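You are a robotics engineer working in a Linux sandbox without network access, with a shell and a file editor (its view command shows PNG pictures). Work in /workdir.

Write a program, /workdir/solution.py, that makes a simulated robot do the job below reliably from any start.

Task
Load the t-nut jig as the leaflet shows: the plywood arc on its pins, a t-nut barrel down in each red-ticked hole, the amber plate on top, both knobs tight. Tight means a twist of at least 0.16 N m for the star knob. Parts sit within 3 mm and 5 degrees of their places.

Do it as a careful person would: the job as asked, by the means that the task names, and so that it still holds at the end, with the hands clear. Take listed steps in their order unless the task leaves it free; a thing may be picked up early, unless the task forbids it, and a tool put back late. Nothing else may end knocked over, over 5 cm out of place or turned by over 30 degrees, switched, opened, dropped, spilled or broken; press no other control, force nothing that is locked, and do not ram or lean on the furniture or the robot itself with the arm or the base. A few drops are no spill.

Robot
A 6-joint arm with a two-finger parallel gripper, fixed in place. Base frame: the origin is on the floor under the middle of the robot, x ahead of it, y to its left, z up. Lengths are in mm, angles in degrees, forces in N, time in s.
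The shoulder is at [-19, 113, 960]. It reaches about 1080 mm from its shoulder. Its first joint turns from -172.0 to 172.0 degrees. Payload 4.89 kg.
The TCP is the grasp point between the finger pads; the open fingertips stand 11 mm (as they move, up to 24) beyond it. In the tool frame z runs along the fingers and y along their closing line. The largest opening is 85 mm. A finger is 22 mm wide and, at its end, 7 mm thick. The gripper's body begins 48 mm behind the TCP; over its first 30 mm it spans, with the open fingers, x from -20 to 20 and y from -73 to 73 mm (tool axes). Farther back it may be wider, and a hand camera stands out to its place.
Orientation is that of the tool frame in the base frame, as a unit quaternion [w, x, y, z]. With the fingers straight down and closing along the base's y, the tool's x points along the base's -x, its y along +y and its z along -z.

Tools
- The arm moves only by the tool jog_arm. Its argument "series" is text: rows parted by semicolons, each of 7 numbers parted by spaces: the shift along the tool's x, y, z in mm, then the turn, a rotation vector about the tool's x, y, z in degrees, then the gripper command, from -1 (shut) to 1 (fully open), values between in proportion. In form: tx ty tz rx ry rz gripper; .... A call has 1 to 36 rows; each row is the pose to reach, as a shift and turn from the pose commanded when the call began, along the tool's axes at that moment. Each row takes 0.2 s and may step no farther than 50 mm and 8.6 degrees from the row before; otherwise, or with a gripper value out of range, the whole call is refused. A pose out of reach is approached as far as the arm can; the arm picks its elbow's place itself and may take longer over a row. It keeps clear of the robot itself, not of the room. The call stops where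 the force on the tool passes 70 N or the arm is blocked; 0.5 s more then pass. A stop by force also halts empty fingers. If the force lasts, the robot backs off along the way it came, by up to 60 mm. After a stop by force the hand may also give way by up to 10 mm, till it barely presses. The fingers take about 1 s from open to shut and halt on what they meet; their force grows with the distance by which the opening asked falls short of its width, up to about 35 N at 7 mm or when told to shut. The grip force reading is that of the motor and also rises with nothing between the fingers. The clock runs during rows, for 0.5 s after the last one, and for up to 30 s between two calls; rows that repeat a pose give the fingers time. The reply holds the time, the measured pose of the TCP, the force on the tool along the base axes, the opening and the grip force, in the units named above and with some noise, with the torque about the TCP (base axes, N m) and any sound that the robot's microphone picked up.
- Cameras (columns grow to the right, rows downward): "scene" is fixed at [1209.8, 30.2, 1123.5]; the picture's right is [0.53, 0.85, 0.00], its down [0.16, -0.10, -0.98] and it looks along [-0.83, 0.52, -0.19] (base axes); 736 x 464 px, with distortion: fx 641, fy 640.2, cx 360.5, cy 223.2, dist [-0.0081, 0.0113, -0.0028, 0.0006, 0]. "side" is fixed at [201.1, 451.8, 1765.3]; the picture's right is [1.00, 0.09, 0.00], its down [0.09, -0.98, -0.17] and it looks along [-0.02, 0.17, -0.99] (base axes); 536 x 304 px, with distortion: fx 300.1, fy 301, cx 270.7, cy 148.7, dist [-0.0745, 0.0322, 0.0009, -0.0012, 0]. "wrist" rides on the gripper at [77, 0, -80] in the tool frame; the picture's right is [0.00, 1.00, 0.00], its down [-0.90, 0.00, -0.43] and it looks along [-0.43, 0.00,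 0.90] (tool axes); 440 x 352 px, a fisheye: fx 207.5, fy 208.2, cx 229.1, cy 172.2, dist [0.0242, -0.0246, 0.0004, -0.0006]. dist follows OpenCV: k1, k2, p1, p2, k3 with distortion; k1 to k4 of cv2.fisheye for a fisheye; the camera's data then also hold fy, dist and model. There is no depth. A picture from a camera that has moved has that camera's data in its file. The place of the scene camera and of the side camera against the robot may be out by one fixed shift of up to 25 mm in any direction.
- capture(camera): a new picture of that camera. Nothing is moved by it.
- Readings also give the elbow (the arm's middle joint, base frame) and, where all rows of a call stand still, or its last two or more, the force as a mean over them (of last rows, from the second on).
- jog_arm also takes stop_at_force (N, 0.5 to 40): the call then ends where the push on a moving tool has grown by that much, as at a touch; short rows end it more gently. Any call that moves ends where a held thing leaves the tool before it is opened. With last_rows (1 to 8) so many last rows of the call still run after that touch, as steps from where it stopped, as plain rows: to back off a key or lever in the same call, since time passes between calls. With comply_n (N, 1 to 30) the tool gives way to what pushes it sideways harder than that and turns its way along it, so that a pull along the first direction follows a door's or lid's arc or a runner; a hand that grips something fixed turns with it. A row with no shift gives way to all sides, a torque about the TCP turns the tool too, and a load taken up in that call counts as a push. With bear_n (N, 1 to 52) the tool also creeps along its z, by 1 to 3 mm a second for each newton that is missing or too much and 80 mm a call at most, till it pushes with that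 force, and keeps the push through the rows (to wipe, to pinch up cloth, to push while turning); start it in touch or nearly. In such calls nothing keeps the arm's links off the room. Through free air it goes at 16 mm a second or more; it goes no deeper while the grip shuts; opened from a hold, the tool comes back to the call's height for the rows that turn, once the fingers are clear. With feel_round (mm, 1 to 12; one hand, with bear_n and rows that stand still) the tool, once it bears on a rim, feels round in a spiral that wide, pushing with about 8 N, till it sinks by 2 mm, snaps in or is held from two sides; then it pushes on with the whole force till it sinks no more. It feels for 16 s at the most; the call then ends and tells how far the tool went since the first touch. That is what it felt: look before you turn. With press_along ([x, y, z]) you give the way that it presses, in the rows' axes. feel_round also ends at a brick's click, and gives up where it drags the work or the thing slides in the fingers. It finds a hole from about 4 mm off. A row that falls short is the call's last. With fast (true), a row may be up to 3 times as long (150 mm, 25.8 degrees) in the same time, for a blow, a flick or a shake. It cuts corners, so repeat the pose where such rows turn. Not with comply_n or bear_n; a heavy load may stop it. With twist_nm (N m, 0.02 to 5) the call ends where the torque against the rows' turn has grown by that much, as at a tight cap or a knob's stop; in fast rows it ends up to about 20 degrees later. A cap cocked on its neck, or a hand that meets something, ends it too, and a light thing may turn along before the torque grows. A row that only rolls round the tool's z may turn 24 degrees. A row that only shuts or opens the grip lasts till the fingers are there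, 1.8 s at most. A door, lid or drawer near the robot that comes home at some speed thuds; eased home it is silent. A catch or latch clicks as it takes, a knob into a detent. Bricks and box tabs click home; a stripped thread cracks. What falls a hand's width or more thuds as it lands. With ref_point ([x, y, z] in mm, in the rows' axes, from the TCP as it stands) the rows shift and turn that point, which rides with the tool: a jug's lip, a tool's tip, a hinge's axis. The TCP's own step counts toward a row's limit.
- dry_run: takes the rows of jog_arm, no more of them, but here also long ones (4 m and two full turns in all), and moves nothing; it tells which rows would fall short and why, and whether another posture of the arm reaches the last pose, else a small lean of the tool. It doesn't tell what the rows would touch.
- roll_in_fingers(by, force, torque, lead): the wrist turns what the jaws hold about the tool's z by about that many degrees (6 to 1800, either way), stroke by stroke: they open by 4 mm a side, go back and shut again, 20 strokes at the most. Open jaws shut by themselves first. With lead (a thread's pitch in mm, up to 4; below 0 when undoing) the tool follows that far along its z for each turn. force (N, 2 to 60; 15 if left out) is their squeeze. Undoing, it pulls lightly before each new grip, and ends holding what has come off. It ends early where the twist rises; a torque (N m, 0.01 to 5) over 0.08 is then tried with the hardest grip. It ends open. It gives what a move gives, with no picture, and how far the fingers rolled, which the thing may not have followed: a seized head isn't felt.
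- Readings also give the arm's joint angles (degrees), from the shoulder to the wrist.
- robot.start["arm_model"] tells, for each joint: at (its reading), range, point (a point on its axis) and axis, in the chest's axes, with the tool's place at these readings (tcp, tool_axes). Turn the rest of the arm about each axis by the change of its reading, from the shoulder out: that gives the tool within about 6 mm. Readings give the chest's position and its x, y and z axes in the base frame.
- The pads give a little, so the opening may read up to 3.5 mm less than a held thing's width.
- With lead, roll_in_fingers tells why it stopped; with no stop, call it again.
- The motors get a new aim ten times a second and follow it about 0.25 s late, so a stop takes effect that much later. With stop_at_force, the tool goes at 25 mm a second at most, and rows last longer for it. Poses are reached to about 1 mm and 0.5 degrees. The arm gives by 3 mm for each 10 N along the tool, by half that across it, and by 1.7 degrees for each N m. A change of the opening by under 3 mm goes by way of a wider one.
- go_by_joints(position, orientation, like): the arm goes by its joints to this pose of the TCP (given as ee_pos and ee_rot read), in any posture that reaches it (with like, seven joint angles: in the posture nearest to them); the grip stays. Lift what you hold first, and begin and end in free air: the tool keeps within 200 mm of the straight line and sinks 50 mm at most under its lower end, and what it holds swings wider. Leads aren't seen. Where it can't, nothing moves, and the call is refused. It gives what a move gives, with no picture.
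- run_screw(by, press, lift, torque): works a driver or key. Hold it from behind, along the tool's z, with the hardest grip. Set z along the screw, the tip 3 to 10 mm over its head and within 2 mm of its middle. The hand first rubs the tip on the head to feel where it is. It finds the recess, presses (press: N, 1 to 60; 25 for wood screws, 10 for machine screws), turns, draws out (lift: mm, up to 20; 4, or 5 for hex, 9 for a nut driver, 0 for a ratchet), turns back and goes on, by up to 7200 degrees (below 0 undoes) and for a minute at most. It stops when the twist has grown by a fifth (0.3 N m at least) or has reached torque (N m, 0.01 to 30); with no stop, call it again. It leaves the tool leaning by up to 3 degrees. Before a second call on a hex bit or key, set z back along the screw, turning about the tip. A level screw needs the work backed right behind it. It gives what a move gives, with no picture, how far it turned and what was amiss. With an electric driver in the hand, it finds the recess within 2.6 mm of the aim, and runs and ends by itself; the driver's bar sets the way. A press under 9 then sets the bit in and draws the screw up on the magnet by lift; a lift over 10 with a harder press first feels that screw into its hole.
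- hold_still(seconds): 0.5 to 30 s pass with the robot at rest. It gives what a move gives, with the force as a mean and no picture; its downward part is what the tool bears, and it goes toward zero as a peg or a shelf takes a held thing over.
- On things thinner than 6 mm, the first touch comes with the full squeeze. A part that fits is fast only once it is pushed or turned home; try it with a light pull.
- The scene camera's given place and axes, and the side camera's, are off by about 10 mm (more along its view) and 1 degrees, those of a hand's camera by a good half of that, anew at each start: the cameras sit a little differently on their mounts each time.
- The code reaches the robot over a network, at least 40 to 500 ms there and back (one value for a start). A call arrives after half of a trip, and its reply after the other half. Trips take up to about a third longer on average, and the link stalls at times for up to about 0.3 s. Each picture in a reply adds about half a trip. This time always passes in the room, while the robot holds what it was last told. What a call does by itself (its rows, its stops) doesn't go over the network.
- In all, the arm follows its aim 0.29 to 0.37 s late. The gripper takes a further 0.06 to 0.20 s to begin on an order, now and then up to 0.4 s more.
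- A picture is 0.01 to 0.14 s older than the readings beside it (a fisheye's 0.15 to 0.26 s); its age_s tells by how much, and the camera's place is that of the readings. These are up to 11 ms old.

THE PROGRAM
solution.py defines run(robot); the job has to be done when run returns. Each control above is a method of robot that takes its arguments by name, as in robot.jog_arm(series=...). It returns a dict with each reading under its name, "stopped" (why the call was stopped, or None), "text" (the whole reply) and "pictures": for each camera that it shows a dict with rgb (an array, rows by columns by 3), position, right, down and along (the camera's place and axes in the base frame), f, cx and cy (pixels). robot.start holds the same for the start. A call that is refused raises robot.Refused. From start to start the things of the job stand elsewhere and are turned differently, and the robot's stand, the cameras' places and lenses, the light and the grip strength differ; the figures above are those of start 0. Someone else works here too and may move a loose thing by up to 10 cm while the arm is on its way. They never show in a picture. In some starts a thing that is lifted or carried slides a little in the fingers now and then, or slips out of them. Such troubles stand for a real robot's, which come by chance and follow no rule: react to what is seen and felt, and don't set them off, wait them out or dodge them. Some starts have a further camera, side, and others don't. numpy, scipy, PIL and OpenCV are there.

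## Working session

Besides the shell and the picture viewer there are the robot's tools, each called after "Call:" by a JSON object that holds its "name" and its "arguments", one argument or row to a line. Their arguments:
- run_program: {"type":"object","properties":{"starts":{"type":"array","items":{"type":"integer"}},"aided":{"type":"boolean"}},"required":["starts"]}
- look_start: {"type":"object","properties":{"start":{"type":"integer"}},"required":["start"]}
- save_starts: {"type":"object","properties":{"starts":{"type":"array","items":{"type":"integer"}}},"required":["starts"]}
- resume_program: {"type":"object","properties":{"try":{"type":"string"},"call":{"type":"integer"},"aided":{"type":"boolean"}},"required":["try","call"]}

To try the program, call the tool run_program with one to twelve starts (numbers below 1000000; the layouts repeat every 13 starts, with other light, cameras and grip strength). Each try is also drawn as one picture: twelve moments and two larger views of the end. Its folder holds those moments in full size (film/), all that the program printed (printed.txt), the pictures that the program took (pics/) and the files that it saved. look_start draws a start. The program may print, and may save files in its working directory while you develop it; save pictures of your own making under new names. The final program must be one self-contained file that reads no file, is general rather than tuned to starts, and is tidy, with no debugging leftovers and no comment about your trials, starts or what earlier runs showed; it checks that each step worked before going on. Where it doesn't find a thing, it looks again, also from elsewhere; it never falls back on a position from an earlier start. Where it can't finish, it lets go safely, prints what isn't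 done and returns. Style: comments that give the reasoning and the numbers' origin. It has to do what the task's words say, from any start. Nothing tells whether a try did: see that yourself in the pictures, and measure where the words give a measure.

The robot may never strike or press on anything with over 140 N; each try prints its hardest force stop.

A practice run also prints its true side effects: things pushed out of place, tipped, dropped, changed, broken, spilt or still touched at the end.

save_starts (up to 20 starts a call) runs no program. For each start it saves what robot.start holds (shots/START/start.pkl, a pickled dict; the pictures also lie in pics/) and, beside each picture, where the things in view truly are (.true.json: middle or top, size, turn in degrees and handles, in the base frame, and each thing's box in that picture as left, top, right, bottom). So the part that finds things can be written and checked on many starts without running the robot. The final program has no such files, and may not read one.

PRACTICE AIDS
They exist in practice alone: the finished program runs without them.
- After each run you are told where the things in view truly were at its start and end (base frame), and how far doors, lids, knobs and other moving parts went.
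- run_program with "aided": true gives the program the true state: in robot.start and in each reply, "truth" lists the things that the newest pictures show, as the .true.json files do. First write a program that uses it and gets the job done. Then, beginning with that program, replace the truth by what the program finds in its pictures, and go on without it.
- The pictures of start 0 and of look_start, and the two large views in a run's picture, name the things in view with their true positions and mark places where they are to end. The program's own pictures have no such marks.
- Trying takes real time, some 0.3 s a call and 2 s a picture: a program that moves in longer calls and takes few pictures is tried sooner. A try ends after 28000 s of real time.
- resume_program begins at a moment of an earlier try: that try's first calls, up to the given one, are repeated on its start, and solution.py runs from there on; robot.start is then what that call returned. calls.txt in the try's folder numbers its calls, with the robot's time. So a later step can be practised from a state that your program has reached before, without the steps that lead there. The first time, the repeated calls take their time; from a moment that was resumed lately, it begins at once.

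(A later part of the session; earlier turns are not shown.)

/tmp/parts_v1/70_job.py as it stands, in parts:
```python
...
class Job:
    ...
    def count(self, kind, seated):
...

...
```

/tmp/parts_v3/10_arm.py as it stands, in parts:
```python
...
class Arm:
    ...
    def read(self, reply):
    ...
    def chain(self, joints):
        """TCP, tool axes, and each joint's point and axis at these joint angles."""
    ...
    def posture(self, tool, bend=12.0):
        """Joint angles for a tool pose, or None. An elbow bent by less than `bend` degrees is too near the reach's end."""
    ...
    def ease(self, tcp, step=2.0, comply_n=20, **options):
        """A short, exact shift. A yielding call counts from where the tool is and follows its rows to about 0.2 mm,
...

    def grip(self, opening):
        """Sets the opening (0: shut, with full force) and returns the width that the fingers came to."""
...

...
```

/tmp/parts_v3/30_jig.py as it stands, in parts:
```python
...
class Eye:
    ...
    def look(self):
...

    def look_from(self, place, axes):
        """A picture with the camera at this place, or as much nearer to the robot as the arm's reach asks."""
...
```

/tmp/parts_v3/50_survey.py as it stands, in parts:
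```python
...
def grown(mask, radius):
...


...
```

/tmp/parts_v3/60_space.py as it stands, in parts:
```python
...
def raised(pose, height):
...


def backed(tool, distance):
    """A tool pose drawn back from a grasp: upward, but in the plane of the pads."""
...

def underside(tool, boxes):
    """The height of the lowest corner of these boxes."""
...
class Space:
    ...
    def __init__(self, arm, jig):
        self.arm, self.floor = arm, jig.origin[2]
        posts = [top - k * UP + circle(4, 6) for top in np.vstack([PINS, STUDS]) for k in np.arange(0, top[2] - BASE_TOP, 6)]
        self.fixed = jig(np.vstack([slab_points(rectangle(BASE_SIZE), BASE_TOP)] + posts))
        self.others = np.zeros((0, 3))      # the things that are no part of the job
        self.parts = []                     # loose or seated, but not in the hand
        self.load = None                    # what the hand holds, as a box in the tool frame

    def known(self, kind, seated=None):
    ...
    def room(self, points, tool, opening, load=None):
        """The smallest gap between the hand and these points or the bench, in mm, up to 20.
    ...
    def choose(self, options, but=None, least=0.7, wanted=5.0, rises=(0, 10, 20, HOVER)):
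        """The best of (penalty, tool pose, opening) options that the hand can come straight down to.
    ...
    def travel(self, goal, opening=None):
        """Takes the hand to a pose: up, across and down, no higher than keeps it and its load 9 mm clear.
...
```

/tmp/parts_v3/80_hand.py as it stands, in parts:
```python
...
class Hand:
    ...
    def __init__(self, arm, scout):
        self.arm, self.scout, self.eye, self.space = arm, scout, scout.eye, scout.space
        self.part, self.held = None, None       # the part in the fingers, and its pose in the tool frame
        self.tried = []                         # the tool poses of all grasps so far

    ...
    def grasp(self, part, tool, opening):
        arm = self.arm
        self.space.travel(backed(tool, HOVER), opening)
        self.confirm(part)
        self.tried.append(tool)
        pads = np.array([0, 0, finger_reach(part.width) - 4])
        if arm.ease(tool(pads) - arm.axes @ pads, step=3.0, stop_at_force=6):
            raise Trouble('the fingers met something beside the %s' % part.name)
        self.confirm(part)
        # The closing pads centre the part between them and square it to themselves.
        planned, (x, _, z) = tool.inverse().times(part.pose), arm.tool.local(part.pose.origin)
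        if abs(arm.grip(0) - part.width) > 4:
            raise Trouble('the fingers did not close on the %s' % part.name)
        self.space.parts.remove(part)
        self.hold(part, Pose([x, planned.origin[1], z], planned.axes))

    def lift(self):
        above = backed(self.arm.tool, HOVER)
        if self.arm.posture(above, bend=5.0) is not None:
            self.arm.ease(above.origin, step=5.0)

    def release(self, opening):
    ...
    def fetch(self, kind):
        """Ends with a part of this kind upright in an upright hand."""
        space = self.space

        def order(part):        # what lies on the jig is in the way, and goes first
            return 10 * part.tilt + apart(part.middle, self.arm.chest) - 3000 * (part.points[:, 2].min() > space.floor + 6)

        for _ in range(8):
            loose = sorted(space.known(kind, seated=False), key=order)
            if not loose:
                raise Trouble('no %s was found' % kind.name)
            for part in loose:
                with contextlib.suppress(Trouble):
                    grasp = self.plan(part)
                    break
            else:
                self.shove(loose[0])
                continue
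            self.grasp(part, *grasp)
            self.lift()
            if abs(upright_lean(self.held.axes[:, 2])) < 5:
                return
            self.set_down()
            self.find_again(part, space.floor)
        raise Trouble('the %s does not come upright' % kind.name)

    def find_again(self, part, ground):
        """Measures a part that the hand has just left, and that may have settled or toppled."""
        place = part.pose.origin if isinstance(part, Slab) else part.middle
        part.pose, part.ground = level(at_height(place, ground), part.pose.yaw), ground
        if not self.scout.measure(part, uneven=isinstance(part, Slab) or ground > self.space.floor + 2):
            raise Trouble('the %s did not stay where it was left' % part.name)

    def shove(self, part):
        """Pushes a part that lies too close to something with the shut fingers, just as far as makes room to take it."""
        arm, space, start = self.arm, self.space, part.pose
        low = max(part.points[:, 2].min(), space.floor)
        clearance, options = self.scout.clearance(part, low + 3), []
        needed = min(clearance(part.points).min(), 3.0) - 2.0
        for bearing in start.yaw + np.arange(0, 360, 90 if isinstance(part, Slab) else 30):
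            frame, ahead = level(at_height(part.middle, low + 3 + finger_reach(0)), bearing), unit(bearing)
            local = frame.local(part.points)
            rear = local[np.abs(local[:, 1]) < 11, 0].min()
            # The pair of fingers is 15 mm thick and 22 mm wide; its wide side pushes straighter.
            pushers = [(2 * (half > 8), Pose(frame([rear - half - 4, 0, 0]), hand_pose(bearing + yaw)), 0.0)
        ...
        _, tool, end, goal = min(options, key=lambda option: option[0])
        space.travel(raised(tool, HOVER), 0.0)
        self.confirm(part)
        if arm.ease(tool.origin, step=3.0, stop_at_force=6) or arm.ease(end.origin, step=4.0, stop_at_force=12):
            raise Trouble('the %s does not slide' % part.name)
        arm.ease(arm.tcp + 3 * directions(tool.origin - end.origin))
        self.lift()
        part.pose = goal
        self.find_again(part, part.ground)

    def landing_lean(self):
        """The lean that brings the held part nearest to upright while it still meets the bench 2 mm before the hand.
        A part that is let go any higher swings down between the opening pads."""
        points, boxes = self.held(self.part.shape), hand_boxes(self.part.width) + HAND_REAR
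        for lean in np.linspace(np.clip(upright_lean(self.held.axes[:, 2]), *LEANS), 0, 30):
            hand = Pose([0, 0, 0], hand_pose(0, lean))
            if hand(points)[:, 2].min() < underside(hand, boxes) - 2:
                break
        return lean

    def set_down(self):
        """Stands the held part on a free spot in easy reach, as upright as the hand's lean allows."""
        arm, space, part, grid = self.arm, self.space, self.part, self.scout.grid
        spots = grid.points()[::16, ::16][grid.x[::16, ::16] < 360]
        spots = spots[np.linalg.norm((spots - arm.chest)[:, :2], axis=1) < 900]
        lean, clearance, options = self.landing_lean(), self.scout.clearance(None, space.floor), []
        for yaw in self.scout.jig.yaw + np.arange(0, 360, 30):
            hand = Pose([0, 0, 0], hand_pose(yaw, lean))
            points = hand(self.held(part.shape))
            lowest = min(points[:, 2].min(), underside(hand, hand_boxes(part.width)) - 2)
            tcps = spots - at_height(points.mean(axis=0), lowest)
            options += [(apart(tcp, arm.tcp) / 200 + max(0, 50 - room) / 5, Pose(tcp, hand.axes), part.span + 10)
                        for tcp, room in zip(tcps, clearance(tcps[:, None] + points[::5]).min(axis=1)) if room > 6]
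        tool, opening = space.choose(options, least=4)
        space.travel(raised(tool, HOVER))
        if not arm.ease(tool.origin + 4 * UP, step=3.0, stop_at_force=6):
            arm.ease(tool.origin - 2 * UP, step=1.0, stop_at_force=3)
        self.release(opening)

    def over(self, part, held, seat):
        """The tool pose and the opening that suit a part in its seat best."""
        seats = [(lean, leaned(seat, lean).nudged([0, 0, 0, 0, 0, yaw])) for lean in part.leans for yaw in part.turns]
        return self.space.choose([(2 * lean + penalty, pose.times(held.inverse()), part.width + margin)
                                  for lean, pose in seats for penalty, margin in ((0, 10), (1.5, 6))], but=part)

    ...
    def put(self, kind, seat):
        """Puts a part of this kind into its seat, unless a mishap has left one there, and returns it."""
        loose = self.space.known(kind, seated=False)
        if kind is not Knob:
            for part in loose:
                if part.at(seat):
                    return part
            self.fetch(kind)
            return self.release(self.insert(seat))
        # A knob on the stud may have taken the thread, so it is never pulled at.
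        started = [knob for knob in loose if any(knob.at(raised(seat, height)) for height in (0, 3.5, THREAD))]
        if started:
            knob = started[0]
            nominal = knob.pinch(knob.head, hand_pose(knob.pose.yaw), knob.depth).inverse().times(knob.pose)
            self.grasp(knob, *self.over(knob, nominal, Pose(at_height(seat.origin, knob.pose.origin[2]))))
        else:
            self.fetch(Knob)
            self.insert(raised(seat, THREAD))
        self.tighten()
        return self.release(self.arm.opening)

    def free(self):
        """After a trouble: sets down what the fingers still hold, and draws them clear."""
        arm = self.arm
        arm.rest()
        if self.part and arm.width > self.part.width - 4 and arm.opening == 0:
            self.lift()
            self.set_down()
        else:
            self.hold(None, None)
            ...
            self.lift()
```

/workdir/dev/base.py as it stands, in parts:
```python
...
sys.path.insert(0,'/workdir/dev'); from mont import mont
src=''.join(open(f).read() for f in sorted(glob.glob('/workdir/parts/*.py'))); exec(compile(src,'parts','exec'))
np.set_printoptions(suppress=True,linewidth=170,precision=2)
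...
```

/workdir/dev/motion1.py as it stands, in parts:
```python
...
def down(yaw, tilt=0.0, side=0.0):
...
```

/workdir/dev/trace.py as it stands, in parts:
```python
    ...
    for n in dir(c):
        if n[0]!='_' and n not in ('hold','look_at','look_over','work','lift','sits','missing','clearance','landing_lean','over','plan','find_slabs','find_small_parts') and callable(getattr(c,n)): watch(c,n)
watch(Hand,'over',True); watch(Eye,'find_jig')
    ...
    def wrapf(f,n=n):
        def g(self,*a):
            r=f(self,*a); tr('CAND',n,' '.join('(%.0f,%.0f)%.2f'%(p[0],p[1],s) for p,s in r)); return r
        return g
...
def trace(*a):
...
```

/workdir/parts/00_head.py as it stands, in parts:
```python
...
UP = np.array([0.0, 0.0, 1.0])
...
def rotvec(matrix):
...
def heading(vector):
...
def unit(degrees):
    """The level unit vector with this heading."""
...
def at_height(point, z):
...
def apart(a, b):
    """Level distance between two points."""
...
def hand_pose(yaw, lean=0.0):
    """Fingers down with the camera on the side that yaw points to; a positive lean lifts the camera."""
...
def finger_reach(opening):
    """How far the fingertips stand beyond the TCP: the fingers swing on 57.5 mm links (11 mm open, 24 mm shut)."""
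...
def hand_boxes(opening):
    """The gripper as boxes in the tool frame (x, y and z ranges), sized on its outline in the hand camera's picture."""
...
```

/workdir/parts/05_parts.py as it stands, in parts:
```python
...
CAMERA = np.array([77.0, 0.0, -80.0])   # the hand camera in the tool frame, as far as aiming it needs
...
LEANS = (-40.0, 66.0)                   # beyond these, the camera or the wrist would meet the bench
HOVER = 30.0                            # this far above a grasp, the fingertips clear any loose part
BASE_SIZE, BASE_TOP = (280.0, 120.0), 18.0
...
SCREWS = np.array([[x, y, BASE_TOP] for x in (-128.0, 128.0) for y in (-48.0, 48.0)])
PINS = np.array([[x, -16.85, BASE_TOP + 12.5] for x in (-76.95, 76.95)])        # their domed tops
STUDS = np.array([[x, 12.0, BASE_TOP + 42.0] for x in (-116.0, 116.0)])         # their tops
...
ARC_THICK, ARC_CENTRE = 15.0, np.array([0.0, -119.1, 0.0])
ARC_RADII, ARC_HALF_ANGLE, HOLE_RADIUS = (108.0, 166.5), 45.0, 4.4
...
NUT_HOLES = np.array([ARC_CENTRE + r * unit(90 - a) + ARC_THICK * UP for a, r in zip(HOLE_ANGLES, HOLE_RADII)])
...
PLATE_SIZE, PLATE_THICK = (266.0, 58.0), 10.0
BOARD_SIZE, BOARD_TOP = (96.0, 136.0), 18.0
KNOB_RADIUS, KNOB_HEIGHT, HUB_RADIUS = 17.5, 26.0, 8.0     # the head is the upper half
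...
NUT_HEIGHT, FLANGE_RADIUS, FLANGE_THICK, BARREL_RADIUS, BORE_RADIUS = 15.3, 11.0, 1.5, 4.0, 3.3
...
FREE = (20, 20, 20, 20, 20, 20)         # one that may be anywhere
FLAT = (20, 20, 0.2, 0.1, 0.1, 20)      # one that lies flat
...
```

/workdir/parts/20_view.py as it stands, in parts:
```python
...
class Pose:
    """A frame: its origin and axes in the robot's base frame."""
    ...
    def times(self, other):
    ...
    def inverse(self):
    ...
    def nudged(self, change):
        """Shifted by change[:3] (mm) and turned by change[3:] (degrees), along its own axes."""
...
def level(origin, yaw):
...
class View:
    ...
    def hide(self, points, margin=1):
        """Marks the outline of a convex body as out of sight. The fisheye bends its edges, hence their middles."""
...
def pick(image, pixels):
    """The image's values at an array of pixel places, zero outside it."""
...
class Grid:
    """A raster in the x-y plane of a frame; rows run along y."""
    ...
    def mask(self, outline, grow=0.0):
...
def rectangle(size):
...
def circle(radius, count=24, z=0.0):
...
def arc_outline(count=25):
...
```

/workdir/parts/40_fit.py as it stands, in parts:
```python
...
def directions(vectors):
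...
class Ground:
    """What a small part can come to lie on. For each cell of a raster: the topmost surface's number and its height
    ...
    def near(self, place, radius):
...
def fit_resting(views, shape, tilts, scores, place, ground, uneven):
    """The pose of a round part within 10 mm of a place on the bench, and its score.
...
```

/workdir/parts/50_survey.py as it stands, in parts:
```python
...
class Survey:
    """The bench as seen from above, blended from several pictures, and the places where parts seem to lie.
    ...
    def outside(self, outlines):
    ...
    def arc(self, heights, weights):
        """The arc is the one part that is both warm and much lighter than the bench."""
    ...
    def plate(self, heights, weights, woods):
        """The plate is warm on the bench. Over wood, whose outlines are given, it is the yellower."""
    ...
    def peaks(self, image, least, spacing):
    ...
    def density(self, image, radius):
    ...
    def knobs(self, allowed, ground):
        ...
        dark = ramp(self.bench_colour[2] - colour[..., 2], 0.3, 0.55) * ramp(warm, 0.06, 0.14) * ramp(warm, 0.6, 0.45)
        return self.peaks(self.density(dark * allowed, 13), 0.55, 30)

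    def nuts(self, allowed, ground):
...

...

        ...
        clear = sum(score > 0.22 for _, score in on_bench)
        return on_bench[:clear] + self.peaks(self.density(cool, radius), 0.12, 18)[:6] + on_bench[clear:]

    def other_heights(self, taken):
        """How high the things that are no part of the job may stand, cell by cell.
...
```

```bash
cd /workdir; cat > parts/55_things.py <<'EOF'


# ------------------------------------------------------------------------------------------------ the parts

def slab_points(outline, top):
    """Points on a slab: 5 mm apart on its top and 2.5 mm along its rims."""
    low, high = outline.min(axis=0), outline.max(axis=0)
    grid = Grid(Pose([0, 0, 0]), (low[0], high[0]), (low[1], high[1]), 5.0)
    inside = grid.points(top)[ndimage.binary_erosion(grid.mask(outline))]
    sides = zip(outline, np.roll(outline, 1, axis=0))
    rim = np.vstack([np.linspace(a, b, int(apart(a, b) / 2.5) + 1, endpoint=False) for a, b in sides])
    return np.vstack([inside, rim, rim + top * UP])


def rings(*sizes):
    return np.vstack([circle(radius, int(2.5 * radius), z) for radius, z in sizes])


def upright_lean(axis):
    """The hand's lean at which a held part stands upright; `axis` is the part's z in the tool frame."""
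    return float(np.degrees(np.arctan2(axis[0], -axis[2])))


class Part:
    """A part of the kit, and the pose at which it was last seen. Each kind has
    number       how many the kit holds;
    shape        points on it;
    sights       the points to aim the camera at, one for each picture;
    span         what the fingers read across it;
    depth        how far the fingertips go past the point that they hold;
    entry        how far above its seat it first meets the pins, the hole or the studs;
    turns        the turns about its z that leave it the same;
    leans        by how many degrees it may lean as it goes into its seat, for the sake of reach;
    noise        by how many mm a fit from one side may be out;
    least_share  how much of its contour fits in one picture, at the least, where it really is;
    least_score  the same for a search in several pictures."""

    def __init__(self, pose):
        self.pose, self.score = pose, 0.0
        self.seated = False
        self.plain = False      # whether it clearly lies right side up on the bench

    @property
    def points(self):
        return self.pose(self.shape)

    @property
    def middle(self):
        return self.pose((self.shape.min(axis=0) + self.shape.max(axis=0)) / 2)

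    @property
    def bottom(self):
        return self.points[:, 2].min()

    @property
    def top(self):
        return self.pose(self.outline + self.shape[:, 2].max() * UP)

    @property
    def surfaces(self):
        """The outlines of what another part can lie on."""
        return [self.top] if self.tilt < 35 else []

    @property
    def tilt(self):
        return float(np.degrees(np.arccos(np.clip(self.pose.axes[2, 2], -1, 1))))

    def pinch(self, point, axes, width, depth, aside=0.0):
        """The tool pose that has this point of the part between the pads, `depth` mm from the fingertips."""
        return Pose(self.pose(point) - axes @ [aside, 0, finger_reach(width) - depth], axes)

    def difference(self, a, b):
        points = np.vstack([self.sights, np.zeros(3)])
        return float(np.linalg.norm(a(points) - b(points), axis=1).max())

    def at(self, seat):
        turned = (seat.nudged([0, 0, 0, 0, 0, yaw]) for yaw in self.turns)
        return min(self.difference(self.pose, pose) for pose in turned) < self.noise + 1.5

    def strayed(self, views, pose, slack):
        """The pose that the pictures show near this one and its distance in mm; (None, inf) if they show none."""
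        found, share = self.fit(views, pose, slack, (4.0, 2.0, 1.3))
        return (found, self.difference(found, pose)) if share > self.least_share else (None, np.inf)


class Slab(Part):
    leans, least_score = (0,), 0.6

    def locate(self, views, ground):
        """Measures the part near its pose, and returns whether it is there. It may lie aslant, as high as the studs."""
        flat = level(at_height(self.pose.origin, ground.floor), self.pose.yaw)
        fits = [self.fit(views, self.pose, FREE, (16.0, 10.0, 6.0, 3.0, 1.5))]
        if fits[0][1] < 0.85:
            starts = [flat.nudged([0, 0, z, roll, 0, 0]) for z in range(0, 61, 15) for roll in (-25, 0, 25)]
            fits += [self.fit(views, start, FREE, (10.0, 6.0, 3.0, 1.5)) for start in starts]
        self.pose, self.score = max(fits, key=lambda fit: fit[1])
        self.plain = self.tilt < 2.5 and self.pose.origin[2] < ground.floor + 2.5
        if self.plain:
            flat = level(at_height(self.pose.origin, ground.floor), self.pose.yaw)
            self.pose, self.score = self.fit(views, flat, FLAT, (3.0, 1.5))
        return self.score > self.least_score

    def grasps(self):
        """Across the part, as (penalty, tool pose, opening); the fingertips end 2 to 3 mm over its underside."""
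        for (penalty, point, yaw), margin, shallow in itertools.product(self.holds(), (13, 7), (0, 3)):
            tool = self.pinch(point, self.pose.axes @ hand_pose(yaw), self.span, self.depth - shallow)
            yield penalty + (13 - margin) / 3 + 2 * shallow, tool, self.span + margin


class Arc(Slab):
    name, number, turns = 'plywood arc', 1, [0]
    span, depth, entry, noise, least_share = 62.0, 5.0, 12.0, 0.6, 0.6
    outline = arc_outline()
    shape, sights = slab_points(outline, ARC_THICK), [(x, 5, ARC_THICK) for x in (-50, 50, 50, -50)]
    fit = staticmethod(fit_arc)

    @property
    def surfaces(self):
        return [self.top] + [self.pose(hole + circle(HOLE_RADIUS, z=-Nut.entry)) for hole in NUT_HOLES]

    @staticmethod
    def holds():
        """The flat pads bridge the hollow side, which puts their middle 1.5 mm inside the arc's."""
        for angle, flip in itertools.product(range(-30, 31, 5), (0, 180)):
            point = ARC_CENTRE + (np.mean(ARC_RADII) - 1.5) * unit(90 - angle) + ARC_THICK / 2 * UP
            yield abs(angle) / 8, point, flip - angle


class Plate(Slab):
    name, number, turns = 'amber plate', 1, [0, 180]
    span, depth, entry, noise, least_share = 58.0, 3.0, 18.5, 2.5, 0.4
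    outline = rectangle(PLATE_SIZE)
    shape, sights = slab_points(outline, PLATE_THICK), [(x, 0, PLATE_THICK) for x in (-90, 90, 90, -90)]
    fit = staticmethod(fit_plate)

    @staticmethod
    def holds():
        """Best is 30 mm toward the camera's side: from there the camera sees the plate's end."""
        for along, flip in itertools.product(range(-60, 81, 10), (0, 180)):
            yield abs(along - 30) / 20, along * unit(flip) + PLATE_THICK / 2 * UP, flip


class Round(Part):
    """A head on a stem. Each kind has the `tilts` at which it can rest on the bench, a `sure_score` that other
    things' edges hardly ever reach, and a `plain_score` that only an upright one does."""

    turns, leans = range(0, 360, 15), (0, 2, 4)

    def locate(self, views, ground):
        """Measures the part near its pose, and returns whether it is there."""
        place = at_height(self.middle, ground.floor)
        uneven = ground.near(place, self.span / 2 + 4).max() > 0
        self.pose, self.score = fit_resting(views, self.shape, self.tilts, self.scores, place, ground, uneven)
        if self.tilt < 8:
            slack = (2, 2, 3 if uneven else 0.2, 0.1, 0.1, 20)
            self.pose = self.fit(views, level(self.pose.origin, 0), slack, (2.0, 1.2))[0]
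        self.plain = self.tilt < 8 and self.score > self.plain_score and self.bottom < ground.floor + 2
        return self.score > self.least_score

    def strayed(self, views, pose, slack):
        if pose.axes[2, 2] > 0.95:
            return super().strayed(views, pose, slack)
        shifts = np.vstack([circle(radius, 12) for radius in (0.5, 1.0, 2.0, 3.0)])
        scores = self.scores(views, pose, shifts) * (1 - np.linalg.norm(shifts, axis=1) / 40)
        if scores.max() < 0.7 * self.least_score:
            return None, np.inf
        shift = shifts[scores.argmax()]
        return Pose(pose.origin + shift, pose.axes), np.linalg.norm(shift)

    def grasps(self):
        """As (penalty, tool pose, opening). A leaning hand reaches farther, and a change of lean rights a part; either
        way the part must then be set down and taken again."""
        holds = itertools.chain(self.stem_holds() if self.tilt > 160 else self.head_holds(), self.plucks())
        for (penalty, tool, width), margin in itertools.product(holds, (12, 7, 4)):
            yield penalty + (12 - margin) / 3, tool, width + margin

    def head_holds(self):
        """Across the head, from a lean that leaves room for the change that rights the part."""
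        axis = self.pose.axes[:, 2]
        yaws = heading(axis) + np.array([0, 180]) if self.tilt > 8 else range(0, 360, 15)
        for yaw, lean in itertools.product(yaws, range(-40, 41, 10)):
            axes = hand_pose(yaw, lean)
            needed = upright_lean(axes.T @ axis)
            lacking = abs(needed - np.clip(needed, *LEANS))
            penalty = 7 * (abs(needed) > 8) + (abs(needed) + abs(lean)) / 20 + lacking / 3
            for aside, shallow in itertools.product((0, -4, 4), (0, 2)):
                tool = self.pinch(self.head, axes, self.span, self.depth - shallow, aside)
                yield penalty + abs(aside) / 2 + 2 * shallow, tool, self.span

    def stem_holds(self):
        """A part that stands on its head is taken by the last 6 mm of its stem, which are clear of a nut's prongs, with
        the pads' lower corner. From a lean of 60 degrees or more, the hand can then stand it on its rim."""
        for yaw, lean in itertools.product(range(0, 360, 15), (65, 60, 30, 0)):
            tool = self.pinch((0, 0, 6), hand_pose(yaw, lean), self.stem_width, 0.0, -11.0 * np.sign(lean))
            yield (65 - lean) / 3, Pose(tool.origin + unit(yaw), tool.axes), self.stem_width

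    def plucks(self):
        """The last resort for a part that lies askew and hemmed in: by its top, whichever way round there is room."""
        points = self.points
        for yaw, depth in itertools.product(range(0, 360, 15) if 8 < self.tilt < 160 else (), (12, 10, 8, 6)):
            axes, tips = hand_pose(yaw), points[:, 2].max() - depth
            between = points[points[:, 2] > tips] @ axes
            middle, width = axes @ (between.min(axis=0) + between.max(axis=0)) / 2, np.ptp(between[:, 1])
            if width > self.stem_width:
                yield 45 - 1.5 * depth, Pose(at_height(middle, tips + finger_reach(width)), axes), width


class Knob(Round):
    name, number, tilts = 'star knob', 2, (0, 54, 90, 180)
    span, stem_width, depth, entry = 2 * KNOB_RADIUS, 2 * HUB_RADIUS, 6.0, 0.0
    noise, least_share, least_score, sure_score, plain_score = 1.25, 0.4, 30, 45, 55
    head, outline = (0, 0, KNOB_HEIGHT - 6.5), circle(KNOB_RADIUS)
    shape = rings((KNOB_RADIUS, KNOB_HEIGHT), (11, KNOB_HEIGHT), (5, KNOB_HEIGHT), (KNOB_RADIUS, KNOB_HEIGHT / 2),
                  (HUB_RADIUS, KNOB_HEIGHT / 4), (HUB_RADIUS, 0))
    sights = [head] * 2
    fit, scores = staticmethod(fit_knob), staticmethod(knob_scores)


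class Nut(Round):
    name, number, tilts = 't-nut', 6, (0, 63, 180)
    span, stem_width, depth, entry = 2 * FLANGE_RADIUS, 2 * BARREL_RADIUS, 4.5, 6.7
    noise, least_share, least_score, sure_score, plain_score = 2.0, 0.3, 14, 25, 35
    head, outline = (0, 0, NUT_HEIGHT - FLANGE_THICK / 2), circle(FLANGE_RADIUS)
    shape = rings((FLANGE_RADIUS, NUT_HEIGHT), (FLANGE_RADIUS, NUT_HEIGHT - FLANGE_THICK), (5, NUT_HEIGHT),
                  (BARREL_RADIUS, NUT_HEIGHT / 2), (BARREL_RADIUS, 0))
    sights = [(0, 0, NUT_HEIGHT - 4)] * 2
    fit, scores = staticmethod(fit_flange), staticmethod(nut_scores)
EOF
cat > parts/70_scout.py <<'EOF'


# ------------------------------------------------------------------------------------------------ finding the parts

class Scout:
    """Looks for the parts and keeps the space's list of them true."""

    def __init__(self, eye, jig, space):
        self.eye, self.jig, self.space = eye, jig, space
        self.base = jig(rectangle(BASE_SIZE) + BASE_TOP * UP)
        self.board = None           # the wooden board beside the jig; like the base, as the outline of its top
        self.grid = None            # the survey's raster,
        self.open_bench = None      # and its cells on which a part can lie
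        self.fresh = True           # till both slabs have been found: nothing has been lifted yet
        self.empty = []             # places that looked like a part from afar, but not from near

    def ground(self, but=None):
        parts = sorted((part for part in self.space.parts if part is not but), key=lambda part: part.middle[2])
        return Ground(self.grid, [self.base, self.board] + [surface for part in parts for surface in part.surfaces])

    def look_at(self, target, views, distance):
        """A close picture of a place, about 26 degrees off the vertical and from another side than the views so far."""
        sights, options = [directions(view.camera.origin - target) for view in views], []
        for yaw, lean, aside in itertools.product(range(0, 360, 20), range(-30, 31, 15), (0, 45)):
            axes = hand_pose(yaw, lean)
            tool = Pose(target - axes @ [aside, 0, distance], axes)
            sight = directions(tool(CAMERA) - target)
            slant, *others = np.degrees(np.arccos(np.clip(np.array([UP] + sights) @ sight, -1, 1)))
            effort = np.linalg.norm(rotvec(self.eye.arm.axes.T @ axes)) / 200 + abs(lean) / 30
            sameness = sum(max(0, 35 - angle) for angle in others) / 10
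            options.append((sameness + abs(slant - 26) / 10 + effort, tool, 85.0))
        self.space.travel(*self.space.choose(options, least=12, wanted=12, rises=(0,)))
        return self.eye.look()

    def look_over(self, part, distance=75.0):
        views = []
        for sight in part.sights:
            views.append(self.look_at(part.pose(sight), views, distance))
        return views

    def measure(self, part):
        """Measures a loose part from near, and in doubt from nearer still. One that is not there is struck off."""
        ground = self.ground(but=part)
        try:
            # After a mishap, a slab may lie on the jig, 60 mm higher than the survey has it.
            views = self.look_over(part, 125.0 if isinstance(part, Slab) and not self.fresh else 75.0)
            found = part.locate(views, ground)
            if not part.plain and (found or isinstance(part, Round)):
                for sight in itertools.islice(itertools.cycle(part.sights), 3):
                    views.append(self.look_at(part.pose(sight), views, 55.0))
                found = part.locate(views, ground)
        except Trouble as trouble:
            print('What may be the %s cannot be looked at: %s.' % (part.name, trouble))
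            found = False
        twins = [other for other in self.space.known(type(part)) if np.linalg.norm(other.middle - part.middle) < 9]
        if not found or twins != [part]:
            self.space.parts.remove(part)
        return part in self.space.parts

    def overview(self):
        """Takes the hand up over the jig."""
        self.space.travel(Pose(self.jig((0, -120, 200)), hand_pose(self.jig.yaw - 90, -8)), 85.0)

    def take_stock(self):
        """Forgets the loose parts, surveys the bench and measures them anew. Returns whether the kit is complete."""
        jig, space = self.jig, self.space
        self.overview()
        stands = [(-270, -240), (-270, 0), (-60, 0), (-60, -240), (150, -240), (150, 0), (350, 0), (350, -240)]
        views = [self.eye.look_from(jig((x, y, 270)), hand_pose(jig.yaw - 90, -8)) for x, y in stands]
        space.parts = space.known(Part, seated=True)
        for view, steel in itertools.product(views, space.posts + [nut.points[::4] for nut in space.known(Nut)]):
            view.hide(steel)        # it would pass for loose nuts
        survey = Survey(views, jig)
        self.find_slabs(survey)
        for kind, search in ((Knob, survey.knobs), (Nut, survey.nuts)):
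            self.find_small_parts(kind, search)
        return all(len(space.known(kind)) == kind.number for kind in (Arc, Nut, Plate, Knob))

    def find_slabs(self, survey):
        """Measures the best match for each slab; where it is none, its cells count less and the next best follows."""
        space, heights = self.space, [10] if self.fresh else [10, 30, 50]
        weights = {kind: 1.0 * (survey.on_bench if self.fresh else self.open_bench) for kind in (Arc, Plate)}
        for _ in range(3):
            measured = space.known(Slab)
            if not space.known(Arc):
                space.parts.append(Arc(survey.arc(heights, weights[Arc])))
            if not space.known(Plate):
                woods = [self.base, space.known(Arc)[0].top]
                allowed = survey.outside(woods if self.fresh else [self.board])
                space.parts.append(Plate(survey.plate(heights, weights[Plate] * allowed, woods)))
            if self.fresh:
                self.map_others(survey, [self.base] + [slab.top for slab in space.known(Slab)])
            for slab in space.known(Slab):
                cells = survey.grid.mask(slab.top, 3)
                if slab not in measured and not self.measure(slab):
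                    weights[type(slab)][cells] *= 0.6
            if len(space.known(Slab)) == 2:
                self.fresh = False
                return

    def map_others(self, survey, taken):
        """Enters the things that are no part of the job."""
        grid, board = survey.grid, survey.board(taken)
        self.grid, self.board = grid, board(rectangle(BOARD_SIZE) + BOARD_TOP * UP)
        heights = survey.other_heights(taken + [self.board])
        tops = grid.points(heights)[::3, ::3][heights[::3, ::3] > 0]
        self.space.others = np.vstack([tops, board(slab_points(rectangle(BOARD_SIZE), BOARD_TOP))])
        self.open_bench = survey.on_bench & ~grown(heights > 0, 5) & (grid.x < 480)     # beyond lies another job's kit

    def find_small_parts(self, kind, search):
        """Measures the likeliest places till the kit's number is found beyond doubt; else the best of the rest count."""
        space, grid, ground, allowed = self.space, self.grid, self.ground(), self.open_bench.copy()
        for screw in self.jig(SCREWS):
            allowed &= ~grid.mask(screw + circle(7.0))
        for part in space.known(Round):
            allowed &= ~grid.mask(part.middle + circle(part.span / 2 + (0 if part.seated else 10)))
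        places, wanted = search(allowed, ground), kind.number - len(space.known(kind))
        ranks = [rank + 3 * sum(apart(place, other) < 10 for other in self.empty) for rank, place in enumerate(places)]
        for index in np.argsort(ranks)[:wanted + 7]:
            if sum(part.score > kind.sure_score for part in space.known(kind, seated=False)) < wanted:
                part = kind(level(places[index] + np.median(ground.near(places[index], kind.span / 2)) * UP, 0))
                space.parts.append(part)
                if not self.measure(part):
                    self.empty.append(places[index])
        for part in sorted(space.known(kind, seated=False), key=lambda part: -part.score)[wanted:]:
            space.parts.remove(part)

    def clearance(self, part, above):
        """A function that tells how far points are, seen from above, from whatever else stands higher than `above`
        and from the bench's edge; below zero inside."""
        grid, points = self.grid, self.space.points(but=part)
        taken = np.zeros(grid.x.shape, bool)
        cells = np.round(grid.cells(points[points[:, 2] > above])).astype(int)
        taken[tuple(np.clip(cells[:, ::-1], 0, np.array(taken.shape) - 1).T)] = True
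        free = self.open_bench & grown(~grown(taken, 3), 3)
        gaps = ndimage.distance_transform_edt(free) - ndimage.distance_transform_edt(~free)
        return lambda places: grid.cell * pick(gaps.astype(np.float32), grid.cells(places))
EOF
python3 - <<'EOF'
def sub(f,a,b,n=1):
    s=open('/workdir/parts/'+f).read(); assert s.count(a)>=1,(f,a); open('/workdir/parts/'+f,'w').write(s.replace(a,b) if n==0 else s.replace(a,b,n))
sub('60_space.py','''        posts = [top - k * UP + circle(4, 6) for top in np.vstack([PINS, STUDS]) for k in np.arange(0, top[2] - BASE_TOP, 6)]
        self.fixed = jig(np.vstack([slab_points(rectangle(BASE_SIZE), BASE_TOP)] + posts))
''','''        self.posts = [jig(np.vstack([top + circle(4, 6, -down) for down in np.arange(0, top[2] - BASE_TOP, 6)]))
                      for top in np.vstack([PINS, STUDS])]
        self.fixed = np.vstack([jig(slab_points(rectangle(BASE_SIZE), BASE_TOP))] + self.posts)
''')
sub('50_survey.py','''        return self.peaks(self.density(dark * allowed, 13), 0.55, 30)''','''        return [place for place, _ in self.peaks(self.density(dark * allowed, 13), 0.55, 30)]''')
sub('50_survey.py','''        return on_bench[:clear] + self.peaks(self.density(cool, radius), 0.12, 18)[:6] + on_bench[clear:]''','''        on_slabs = self.peaks(self.density(cool, radius), 0.12, 18)[:6]
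        return [place for place, _ in on_bench[:clear] + on_slabs + on_bench[clear:]]''')
f='80_hand.py'
sub(f,'''        self.tried = []   ''','''        self.width = 0.0                        # what the fingers read as they took it
        self.tried = []   ''')
sub(f,'''        pads = np.array([0, 0, finger_reach(part.width) - 4])''','''        pads = np.array([0, 0, finger_reach(part.span) - 4])''')
sub(f,'''        if abs(arm.grip(0) - part.width) > 4:
''','''        self.width = arm.grip(0)
        # A part that lies askew may turn as the pads close, which does no harm: it is then set down.
        least = part.stem_width if isinstance(part, Round) and part.tilt > 8 else part.span
        if not least - 4 < self.width < part.span + 4:
''')
sub(f,'''        above = backed(self.arm.tool, HOVER)
        if self.arm.posture(above, bend=5.0) is not None:
            self.arm.ease(above.origin, step=5.0)
''','''        """Empty fingers slide off along their pads. A load goes straight up, and gives way to what it brushes."""
        arm = self.arm
        above = raised(arm.tool, HOVER) if self.part else backed(arm.tool, HOVER)
        if arm.posture(above, bend=5.0) is not None:
            arm.ease(above.origin, step=5.0, comply_n=4 if self.part else 20)
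''')
sub(f,"3000 * (part.points[:, 2].min() > space.floor + 6)","3000 * (part.bottom > space.floor + 6)")
sub(f,'''            if abs(upright_lean(self.held.axes[:, 2])) < 5:
                return
            self.set_down()
            self.find_again(part, space.floor)
''','''            if self.held.axes[2, 2] < -np.cos(np.radians(8.5)) and self.width > part.span - 4:
                return
            self.set_down()
            self.find_again(part)
''')
sub(f,'''    def find_again(self, part, ground):''','''    def find_again(self, part):''')
sub(f,'''        part.pose, part.ground = level(at_height(place, ground), part.pose.yaw), ground
        if not self.scout.measure(part, uneven=isinstance(part, Slab) or ground > self.space.floor + 2):
''','''        part.pose = level(at_height(place, part.bottom), part.pose.yaw)
        if not self.scout.measure(part):
''')
sub(f,"low = max(part.points[:, 2].min(), space.floor)","low = max(part.bottom, space.floor)")
sub(f,"self.find_again(part, part.ground)","self.find_again(part)")
sub(f,"hand_boxes(self.part.width)","hand_boxes(self.width)")
sub(f,"hand_boxes(part.width)","hand_boxes(self.width)")
sub(f,"part.width + margin","part.span + margin")
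sub(f,"knob.pinch(knob.head, hand_pose(knob.pose.yaw), knob.depth).inverse().times(knob.pose)","knob.pinch(knob.head, hand_pose(knob.pose.yaw), knob.span, knob.depth).inverse().times(knob.pose)")
sub(f,"arm.width > self.part.width - 4 and","arm.width > max(self.width - 6, 3) and")
EOF
grep -n "\.width\b\|\.ground\b\|\.sure\b" parts/*.py dev/trace.py dev/drop.py | grep -v "arm.width\|self.width"; grep -n "flange\|lean" parts/80_hand.py | head -20
```

```text
parts/70_scout.py:43:        ground = self.ground(but=part)
parts/70_scout.py:112:        space, grid, ground, allowed = self.space, self.grid, self.ground(), self.open_bench.copy()
dev/drop.py:14:            rows=[np.r_[self.aim_axes.T@(t-self.aim),rotvec(self.aim_axes.T@a),-1 if i<j else min(1,(h.part.width+14)/42.5-1)] for i,(t,a) in enumerate(poses)]
5:def leaned(pose, degrees):
6:    """A pose with its top tipped toward the robot; a hand that leans so reaches 4 mm farther for each degree."""
146:    def landing_lean(self):
147:        """The lean that brings the held part nearest to upright while it still meets the bench 2 mm before the hand.
150:        for lean in np.linspace(np.clip(upright_lean(self.held.axes[:, 2]), *LEANS), 0, 30):
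151:            hand = Pose([0, 0, 0], hand_pose(0, lean))
154:        return lean
157:        """Stands the held part on a free spot in easy reach, as upright as the hand's lean allows."""
161:        lean, clearance, options = self.landing_lean(), self.scout.clearance(None, space.floor), []
163:            hand = Pose([0, 0, 0], hand_pose(yaw, lean))
177:        seats = [(lean, leaned(seat, lean).nudged([0, 0, 0, 0, 0, yaw])) for lean in part.leans for yaw in part.turns]
178:        return self.space.choose([(2 * lean + penalty, pose.times(held.inverse()), part.span + margin)
179:                                  for lean, pose in seats for penalty, margin in ((0, 10), (1.5, 6))], but=part)
```

```bash
cd /workdir; python3 - <<'EOF'
def sub(f,a,b,n=1):
    s=open('/workdir/'+f).read(); assert s.count(a)>=1,(f,a); open('/workdir/'+f,'w').write(s.replace(a,b) if n==0 else s.replace(a,b,n))
f='parts/80_hand.py'
sub(f,'''        least = part.stem_width if isinstance(part, Round) and part.tilt > 8 else part.span
        if not least - 4 < self.width < part.span + 4:
''','''        if not (part.stem_width if part.askew else part.span) - 4 < self.width < part.span + 4:
''')
sub(f,"if self.held.axes[2, 2] < -np.cos(np.radians(8.5)) and self.width > part.span - 4:","if not part.askew and abs(upright_lean(self.held.axes[:, 2])) < 5:")
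f='parts/55_things.py'
sub(f,"    leans, least_score = (0,), 0.6\n","    \"\"\"A long, flat part. However it lies, the pads square it to themselves.\"\"\"\n\n    leans, least_score, askew = (0,), 0.6, False\n")
sub(f,"    turns, leans = range(0, 360, 15), (0, 2, 4)\n","    turns, leans = range(0, 360, 15), (0, 2, 4)\n\n    @property\n    def askew(self):\n        return self.tilt > 8\n")
sub(f,"        if self.tilt < 8:\n","        if not self.askew:\n")
sub(f,"self.plain = self.tilt < 8 and","self.plain = not self.askew and")
sub(f,"np.array([0, 180]) if self.tilt > 8 else","np.array([0, 180]) if self.askew else")
sub('dev/drop.py','h.part.width','h.width')
sub('dev/trace.py',"' '.join('(%.0f,%.0f)%.2f'%(p[0],p[1],s) for p,s in r)","' '.join('(%.0f,%.0f)'%(p[0],p[1]) for p in r)")
sub('dev/trace.py',"'find_small_parts')","'find_small_parts','ground')")
EOF
python3 /tmp/s.py; grep -h "< locate.* Plate\|< locate.* Arc" runs/016*/trace.txt | sed 's/^ *< locate //; s/  */ /g' | cut -c1-130 | grep -v "/0 s\(0.[89]\|1.0\)" | head -60
```

```text
('Arc', 'true', 'flat', '') 21 min [0.94 0.96 1.   1.  ] med 1.0 max [1. 1. 1. 1.]
('Arc', 'true', 'tilted', '') 1 min [1.] med 1.0 max [1.]
('Arc', 'true', 'tilted', 'high') 6 min [1. 1. 1. 1.] med 1.0 max [1. 1. 1. 1.]
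('Knob', 'false', '', '') 15 min [ 1.14 15.57 17.72 18.31] med 64.48 max [65.73 66.45 72.75 73.77]
('Knob', 'true', 'tilt0', '') 199 min [65.69 65.78 66.08 66.15] med 73.73 max [79.68 81.05 81.71 81.86]
('Knob', 'true', 'tilt0', 'high') 1 min [73.72] med 73.72 max [73.72]
('Knob', 'true', 'tilt120', '') 11 min [48.41 56.03 57.02 57.38] med 58.01 max [58.21 58.41 58.73 59.99]
('Nut', 'false', '', '') 33 min [ 0.8  13.81 14.03 15.  ] med 16.7 max [18.79 19.06 21.35 24.27]
('Nut', 'true', 'tilt0', '') 231 min [42.75 43.71 43.84 44.09] med 52.09 max [57.25 57.39 57.68 57.78]
('Nut', 'true', 'tilt0', 'high') 1 min [54.77] med 54.77 max [54.77]
('Nut', 'true', 'tilt180', '') 55 min [21.5  22.09 22.32 22.37] med 26.03 max [28.08 28.97 29.09 30.15]
('Nut', 'true', 'tilt180', 'high') 2 min [27.53 30.95] med 29.240000000000002 max [27.53 30.95]
('Nut', 'true', 'tilt60', '') 55 min [17.82 19.53 19.88 20.1 ] med 25.67 max [30.16 31.11 31.64 34.73]
('Nut', 'true', 'tilt60', 'high') 9 min [27.01 28.31 32.03 32.29] med 32.33 max [33.02 33.29 34.28 34.54]
('Plate', 'false', '', '') 7 min [0.37 0.38 0.41 0.47] med 0.47 max [0.47 0.48 0.49 0.5 ]
('Plate', 'true', 'flat', '') 85 min [0.71 0.73 0.75 0.76] med 0.88 max [0.95 0.95 0.95 0.98]
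('Plate', 'true', 'tilted', '') 2 min [0.77 0.79] med 0.78 max [0.77 0.79]
('Plate', 'true', 'tilted', 'high') 1 min [0.66] med 0.66 max [0.66]
True Arc@[692.38 435.03 776.89]/15 s1.00 yaw -39.3 TRUE [693.0, 436.0, 777.0] yaw -39.0 tilt 16 3s
True Arc@[692.39 435.16 776.95]/15 s1.00 yaw -39.3 TRUE [693.0, 436.0, 777.0] yaw -39.0 tilt 16 2s
True Arc@[320.44 794.61 777.79]/16 s1.00 yaw 1.8 TRUE [321.0, 795.0, 778.0] yaw 2.0 tilt 17 3s
True Arc@[320.35 794.67 777.81]/16 s1.00 yaw 1.8 TRUE [321.0, 795.0, 778.0] yaw 2.0 tilt 17 2s
True Arc@[696.07 164.78 759.08]/14 s1.00 yaw -88.6 TRUE [697.0, 165.0, 759.0] yaw -89.0 tilt 14 2s
True Arc@[696.12 164.86 759.13]/14 s1.00 yaw -88.6 TRUE [697.0, 165.0, 759.0] yaw -89.0 tilt 14 5s
True Plate@[ 749.49 -379.82 751.81]/0 s0.46 yaw 0.1 TRUE [709.0, 43.0, 745.0] yaw 85.0 tilt 0 2s
True Plate@[ 749.55 -379.74 751.59]/0 s0.50 yaw 0.0 TRUE [709.0, 43.0, 745.0] yaw 85.0 tilt 0 8s
True Plate@[ 749.28 -379.84 751.93]/0 s0.49 yaw 0.0 TRUE [709.0, 43.0, 745.0] yaw 85.0 tilt 0 3s
True Plate@[ 749.72 -379.74 751.57]/0 s0.47 yaw -0.0 TRUE [709.0, 43.0, 745.0] yaw 85.0 tilt 0 4s
True Plate@[ 749.44 -379.8 751.98]/0 s0.44 yaw 0.0 TRUE [709.0, 43.0, 745.0] yaw 85.0 tilt 0 4s
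True Plate@[ 749.7 -379.75 751.78]/0 s0.49 yaw 0.0 TRUE [709.0, 43.0, 745.0] yaw 85.0 tilt 0 3s
True Plate@[709.3 42.71 745.11]/0 s0.75 yaw 85.2 TRUE [709.0, 43.0, 745.0] yaw 85.0 tilt 0 3s
True Plate@[709.26 42.95 745.06]/0 s0.76 yaw 85.2 TRUE [709.0, 43.0, 745.0] yaw 85.0 tilt 0 3s
True Plate@[ 747.93 -378.77 758.41]/12 s0.43 yaw 0.1 TRUE [709.0, 43.0, 745.0] yaw 85.0 tilt 0 2s
False Plate@[ 749.23 -379.68 751.67]/0 s0.38 yaw 0.0 TRUE [709.0, 43.0, 745.0] yaw 85.0 tilt 0 2s
False Plate@[ 749.65 -379.87 751.46]/0 s0.37 yaw -0.0 TRUE [709.0, 43.0, 745.0] yaw 85.0 tilt 0 2s
True Arc@[ 621.94 -409.14 759.1 ]/15 s1.00 yaw -135.5 TRUE [622.0, -409.0, 760.0] yaw -136.0 tilt 16 1s
True Arc@[ 622. -409.14 759.15]/15 s1.00 yaw -135.6 TRUE [622.0, -409.0, 760.0] yaw -136.0 tilt 16 4s
True Plate@[ 261.54 -798.74 752. ]/1 s0.54 yaw -44.9 TRUE [420.0, -583.0, 755.0] yaw -146.0 tilt 11 3s
True Plate@[ 261.41 -798.74 752.23]/0 s0.48 yaw -44.9 TRUE [420.0, -583.0, 755.0] yaw -146.0 tilt 11 3s
True Plate@[ 261.38 -798.68 752.22]/0 s0.55 yaw -44.9 TRUE [420.0, -583.0, 755.0] yaw -146.0 tilt 11 3s
True Plate@[ 261.38 -798.61 751.91]/1 s0.41 yaw -44.9 TRUE [420.0, -583.0, 755.0] yaw -146.0 tilt 11 3s
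True Plate@[ 419.45 -582.84 754.86]/11 s0.83 yaw 33.7 TRUE [420.0, -583.0, 755.0] yaw -146.0 tilt 11 3s
True Plate@[ 419.47 -582.92 755.09]/10 s0.79 yaw 33.7 TRUE [420.0, -583.0, 755.0] yaw -146.0 tilt 11 4s
True Arc@[ 481.44 -674.24 758.86]/15 s1.00 yaw -177.8 TRUE [481.0, -675.0, 759.0] yaw -178.0 tilt 16 3s
True Arc@[ 481.35 -674.18 759.11]/15 s1.00 yaw -177.8 TRUE [481.0, -675.0, 759.0] yaw -178.0 tilt 16 2s
True Plate@[ 189.61 -592.89 744.96]/0 s0.76 yaw -179.3 TRUE [189.0, -593.0, 745.0] yaw 1.0 tilt 0 3s
True Plate@[ 189.61 -593.01 745.22]/0 s0.79 yaw -179.3 TRUE [189.0, -593.0, 745.0] yaw 1.0 tilt 0 4s
True Plate@[377.91 673.95 754.32]/19 s0.80 yaw 0.0 TRUE [378.0, 674.0, 754.0] yaw 0.0 tilt 19 2s
True Plate@[377.85 674.04 754.54]/18 s0.77 yaw 0.0 TRUE [378.0, 674.0, 754.0] yaw 0.0 tilt 19 3s
True Plate@[361.46 751.81 791.99]/8 s0.61 yaw 165.5 TRUE [361.0, 752.0, 791.0] yaw -15.0 tilt 8 5s
True Plate@[361.45 751.89 791.71]/8 s0.66 yaw 165.4 TRUE [361.0, 752.0, 791.0] yaw -15.0 tilt 8 9s
True Arc@[682.52 445.74 776.91]/15 s1.00 yaw -42.8 TRUE [683.0, 446.0, 777.0] yaw -43.0 tilt 16 4s
True Arc@[682.5 445.8 776.96]/15 s1.00 yaw -42.8 TRUE [683.0, 446.0, 777.0] yaw -43.0 tilt 16 4s
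```

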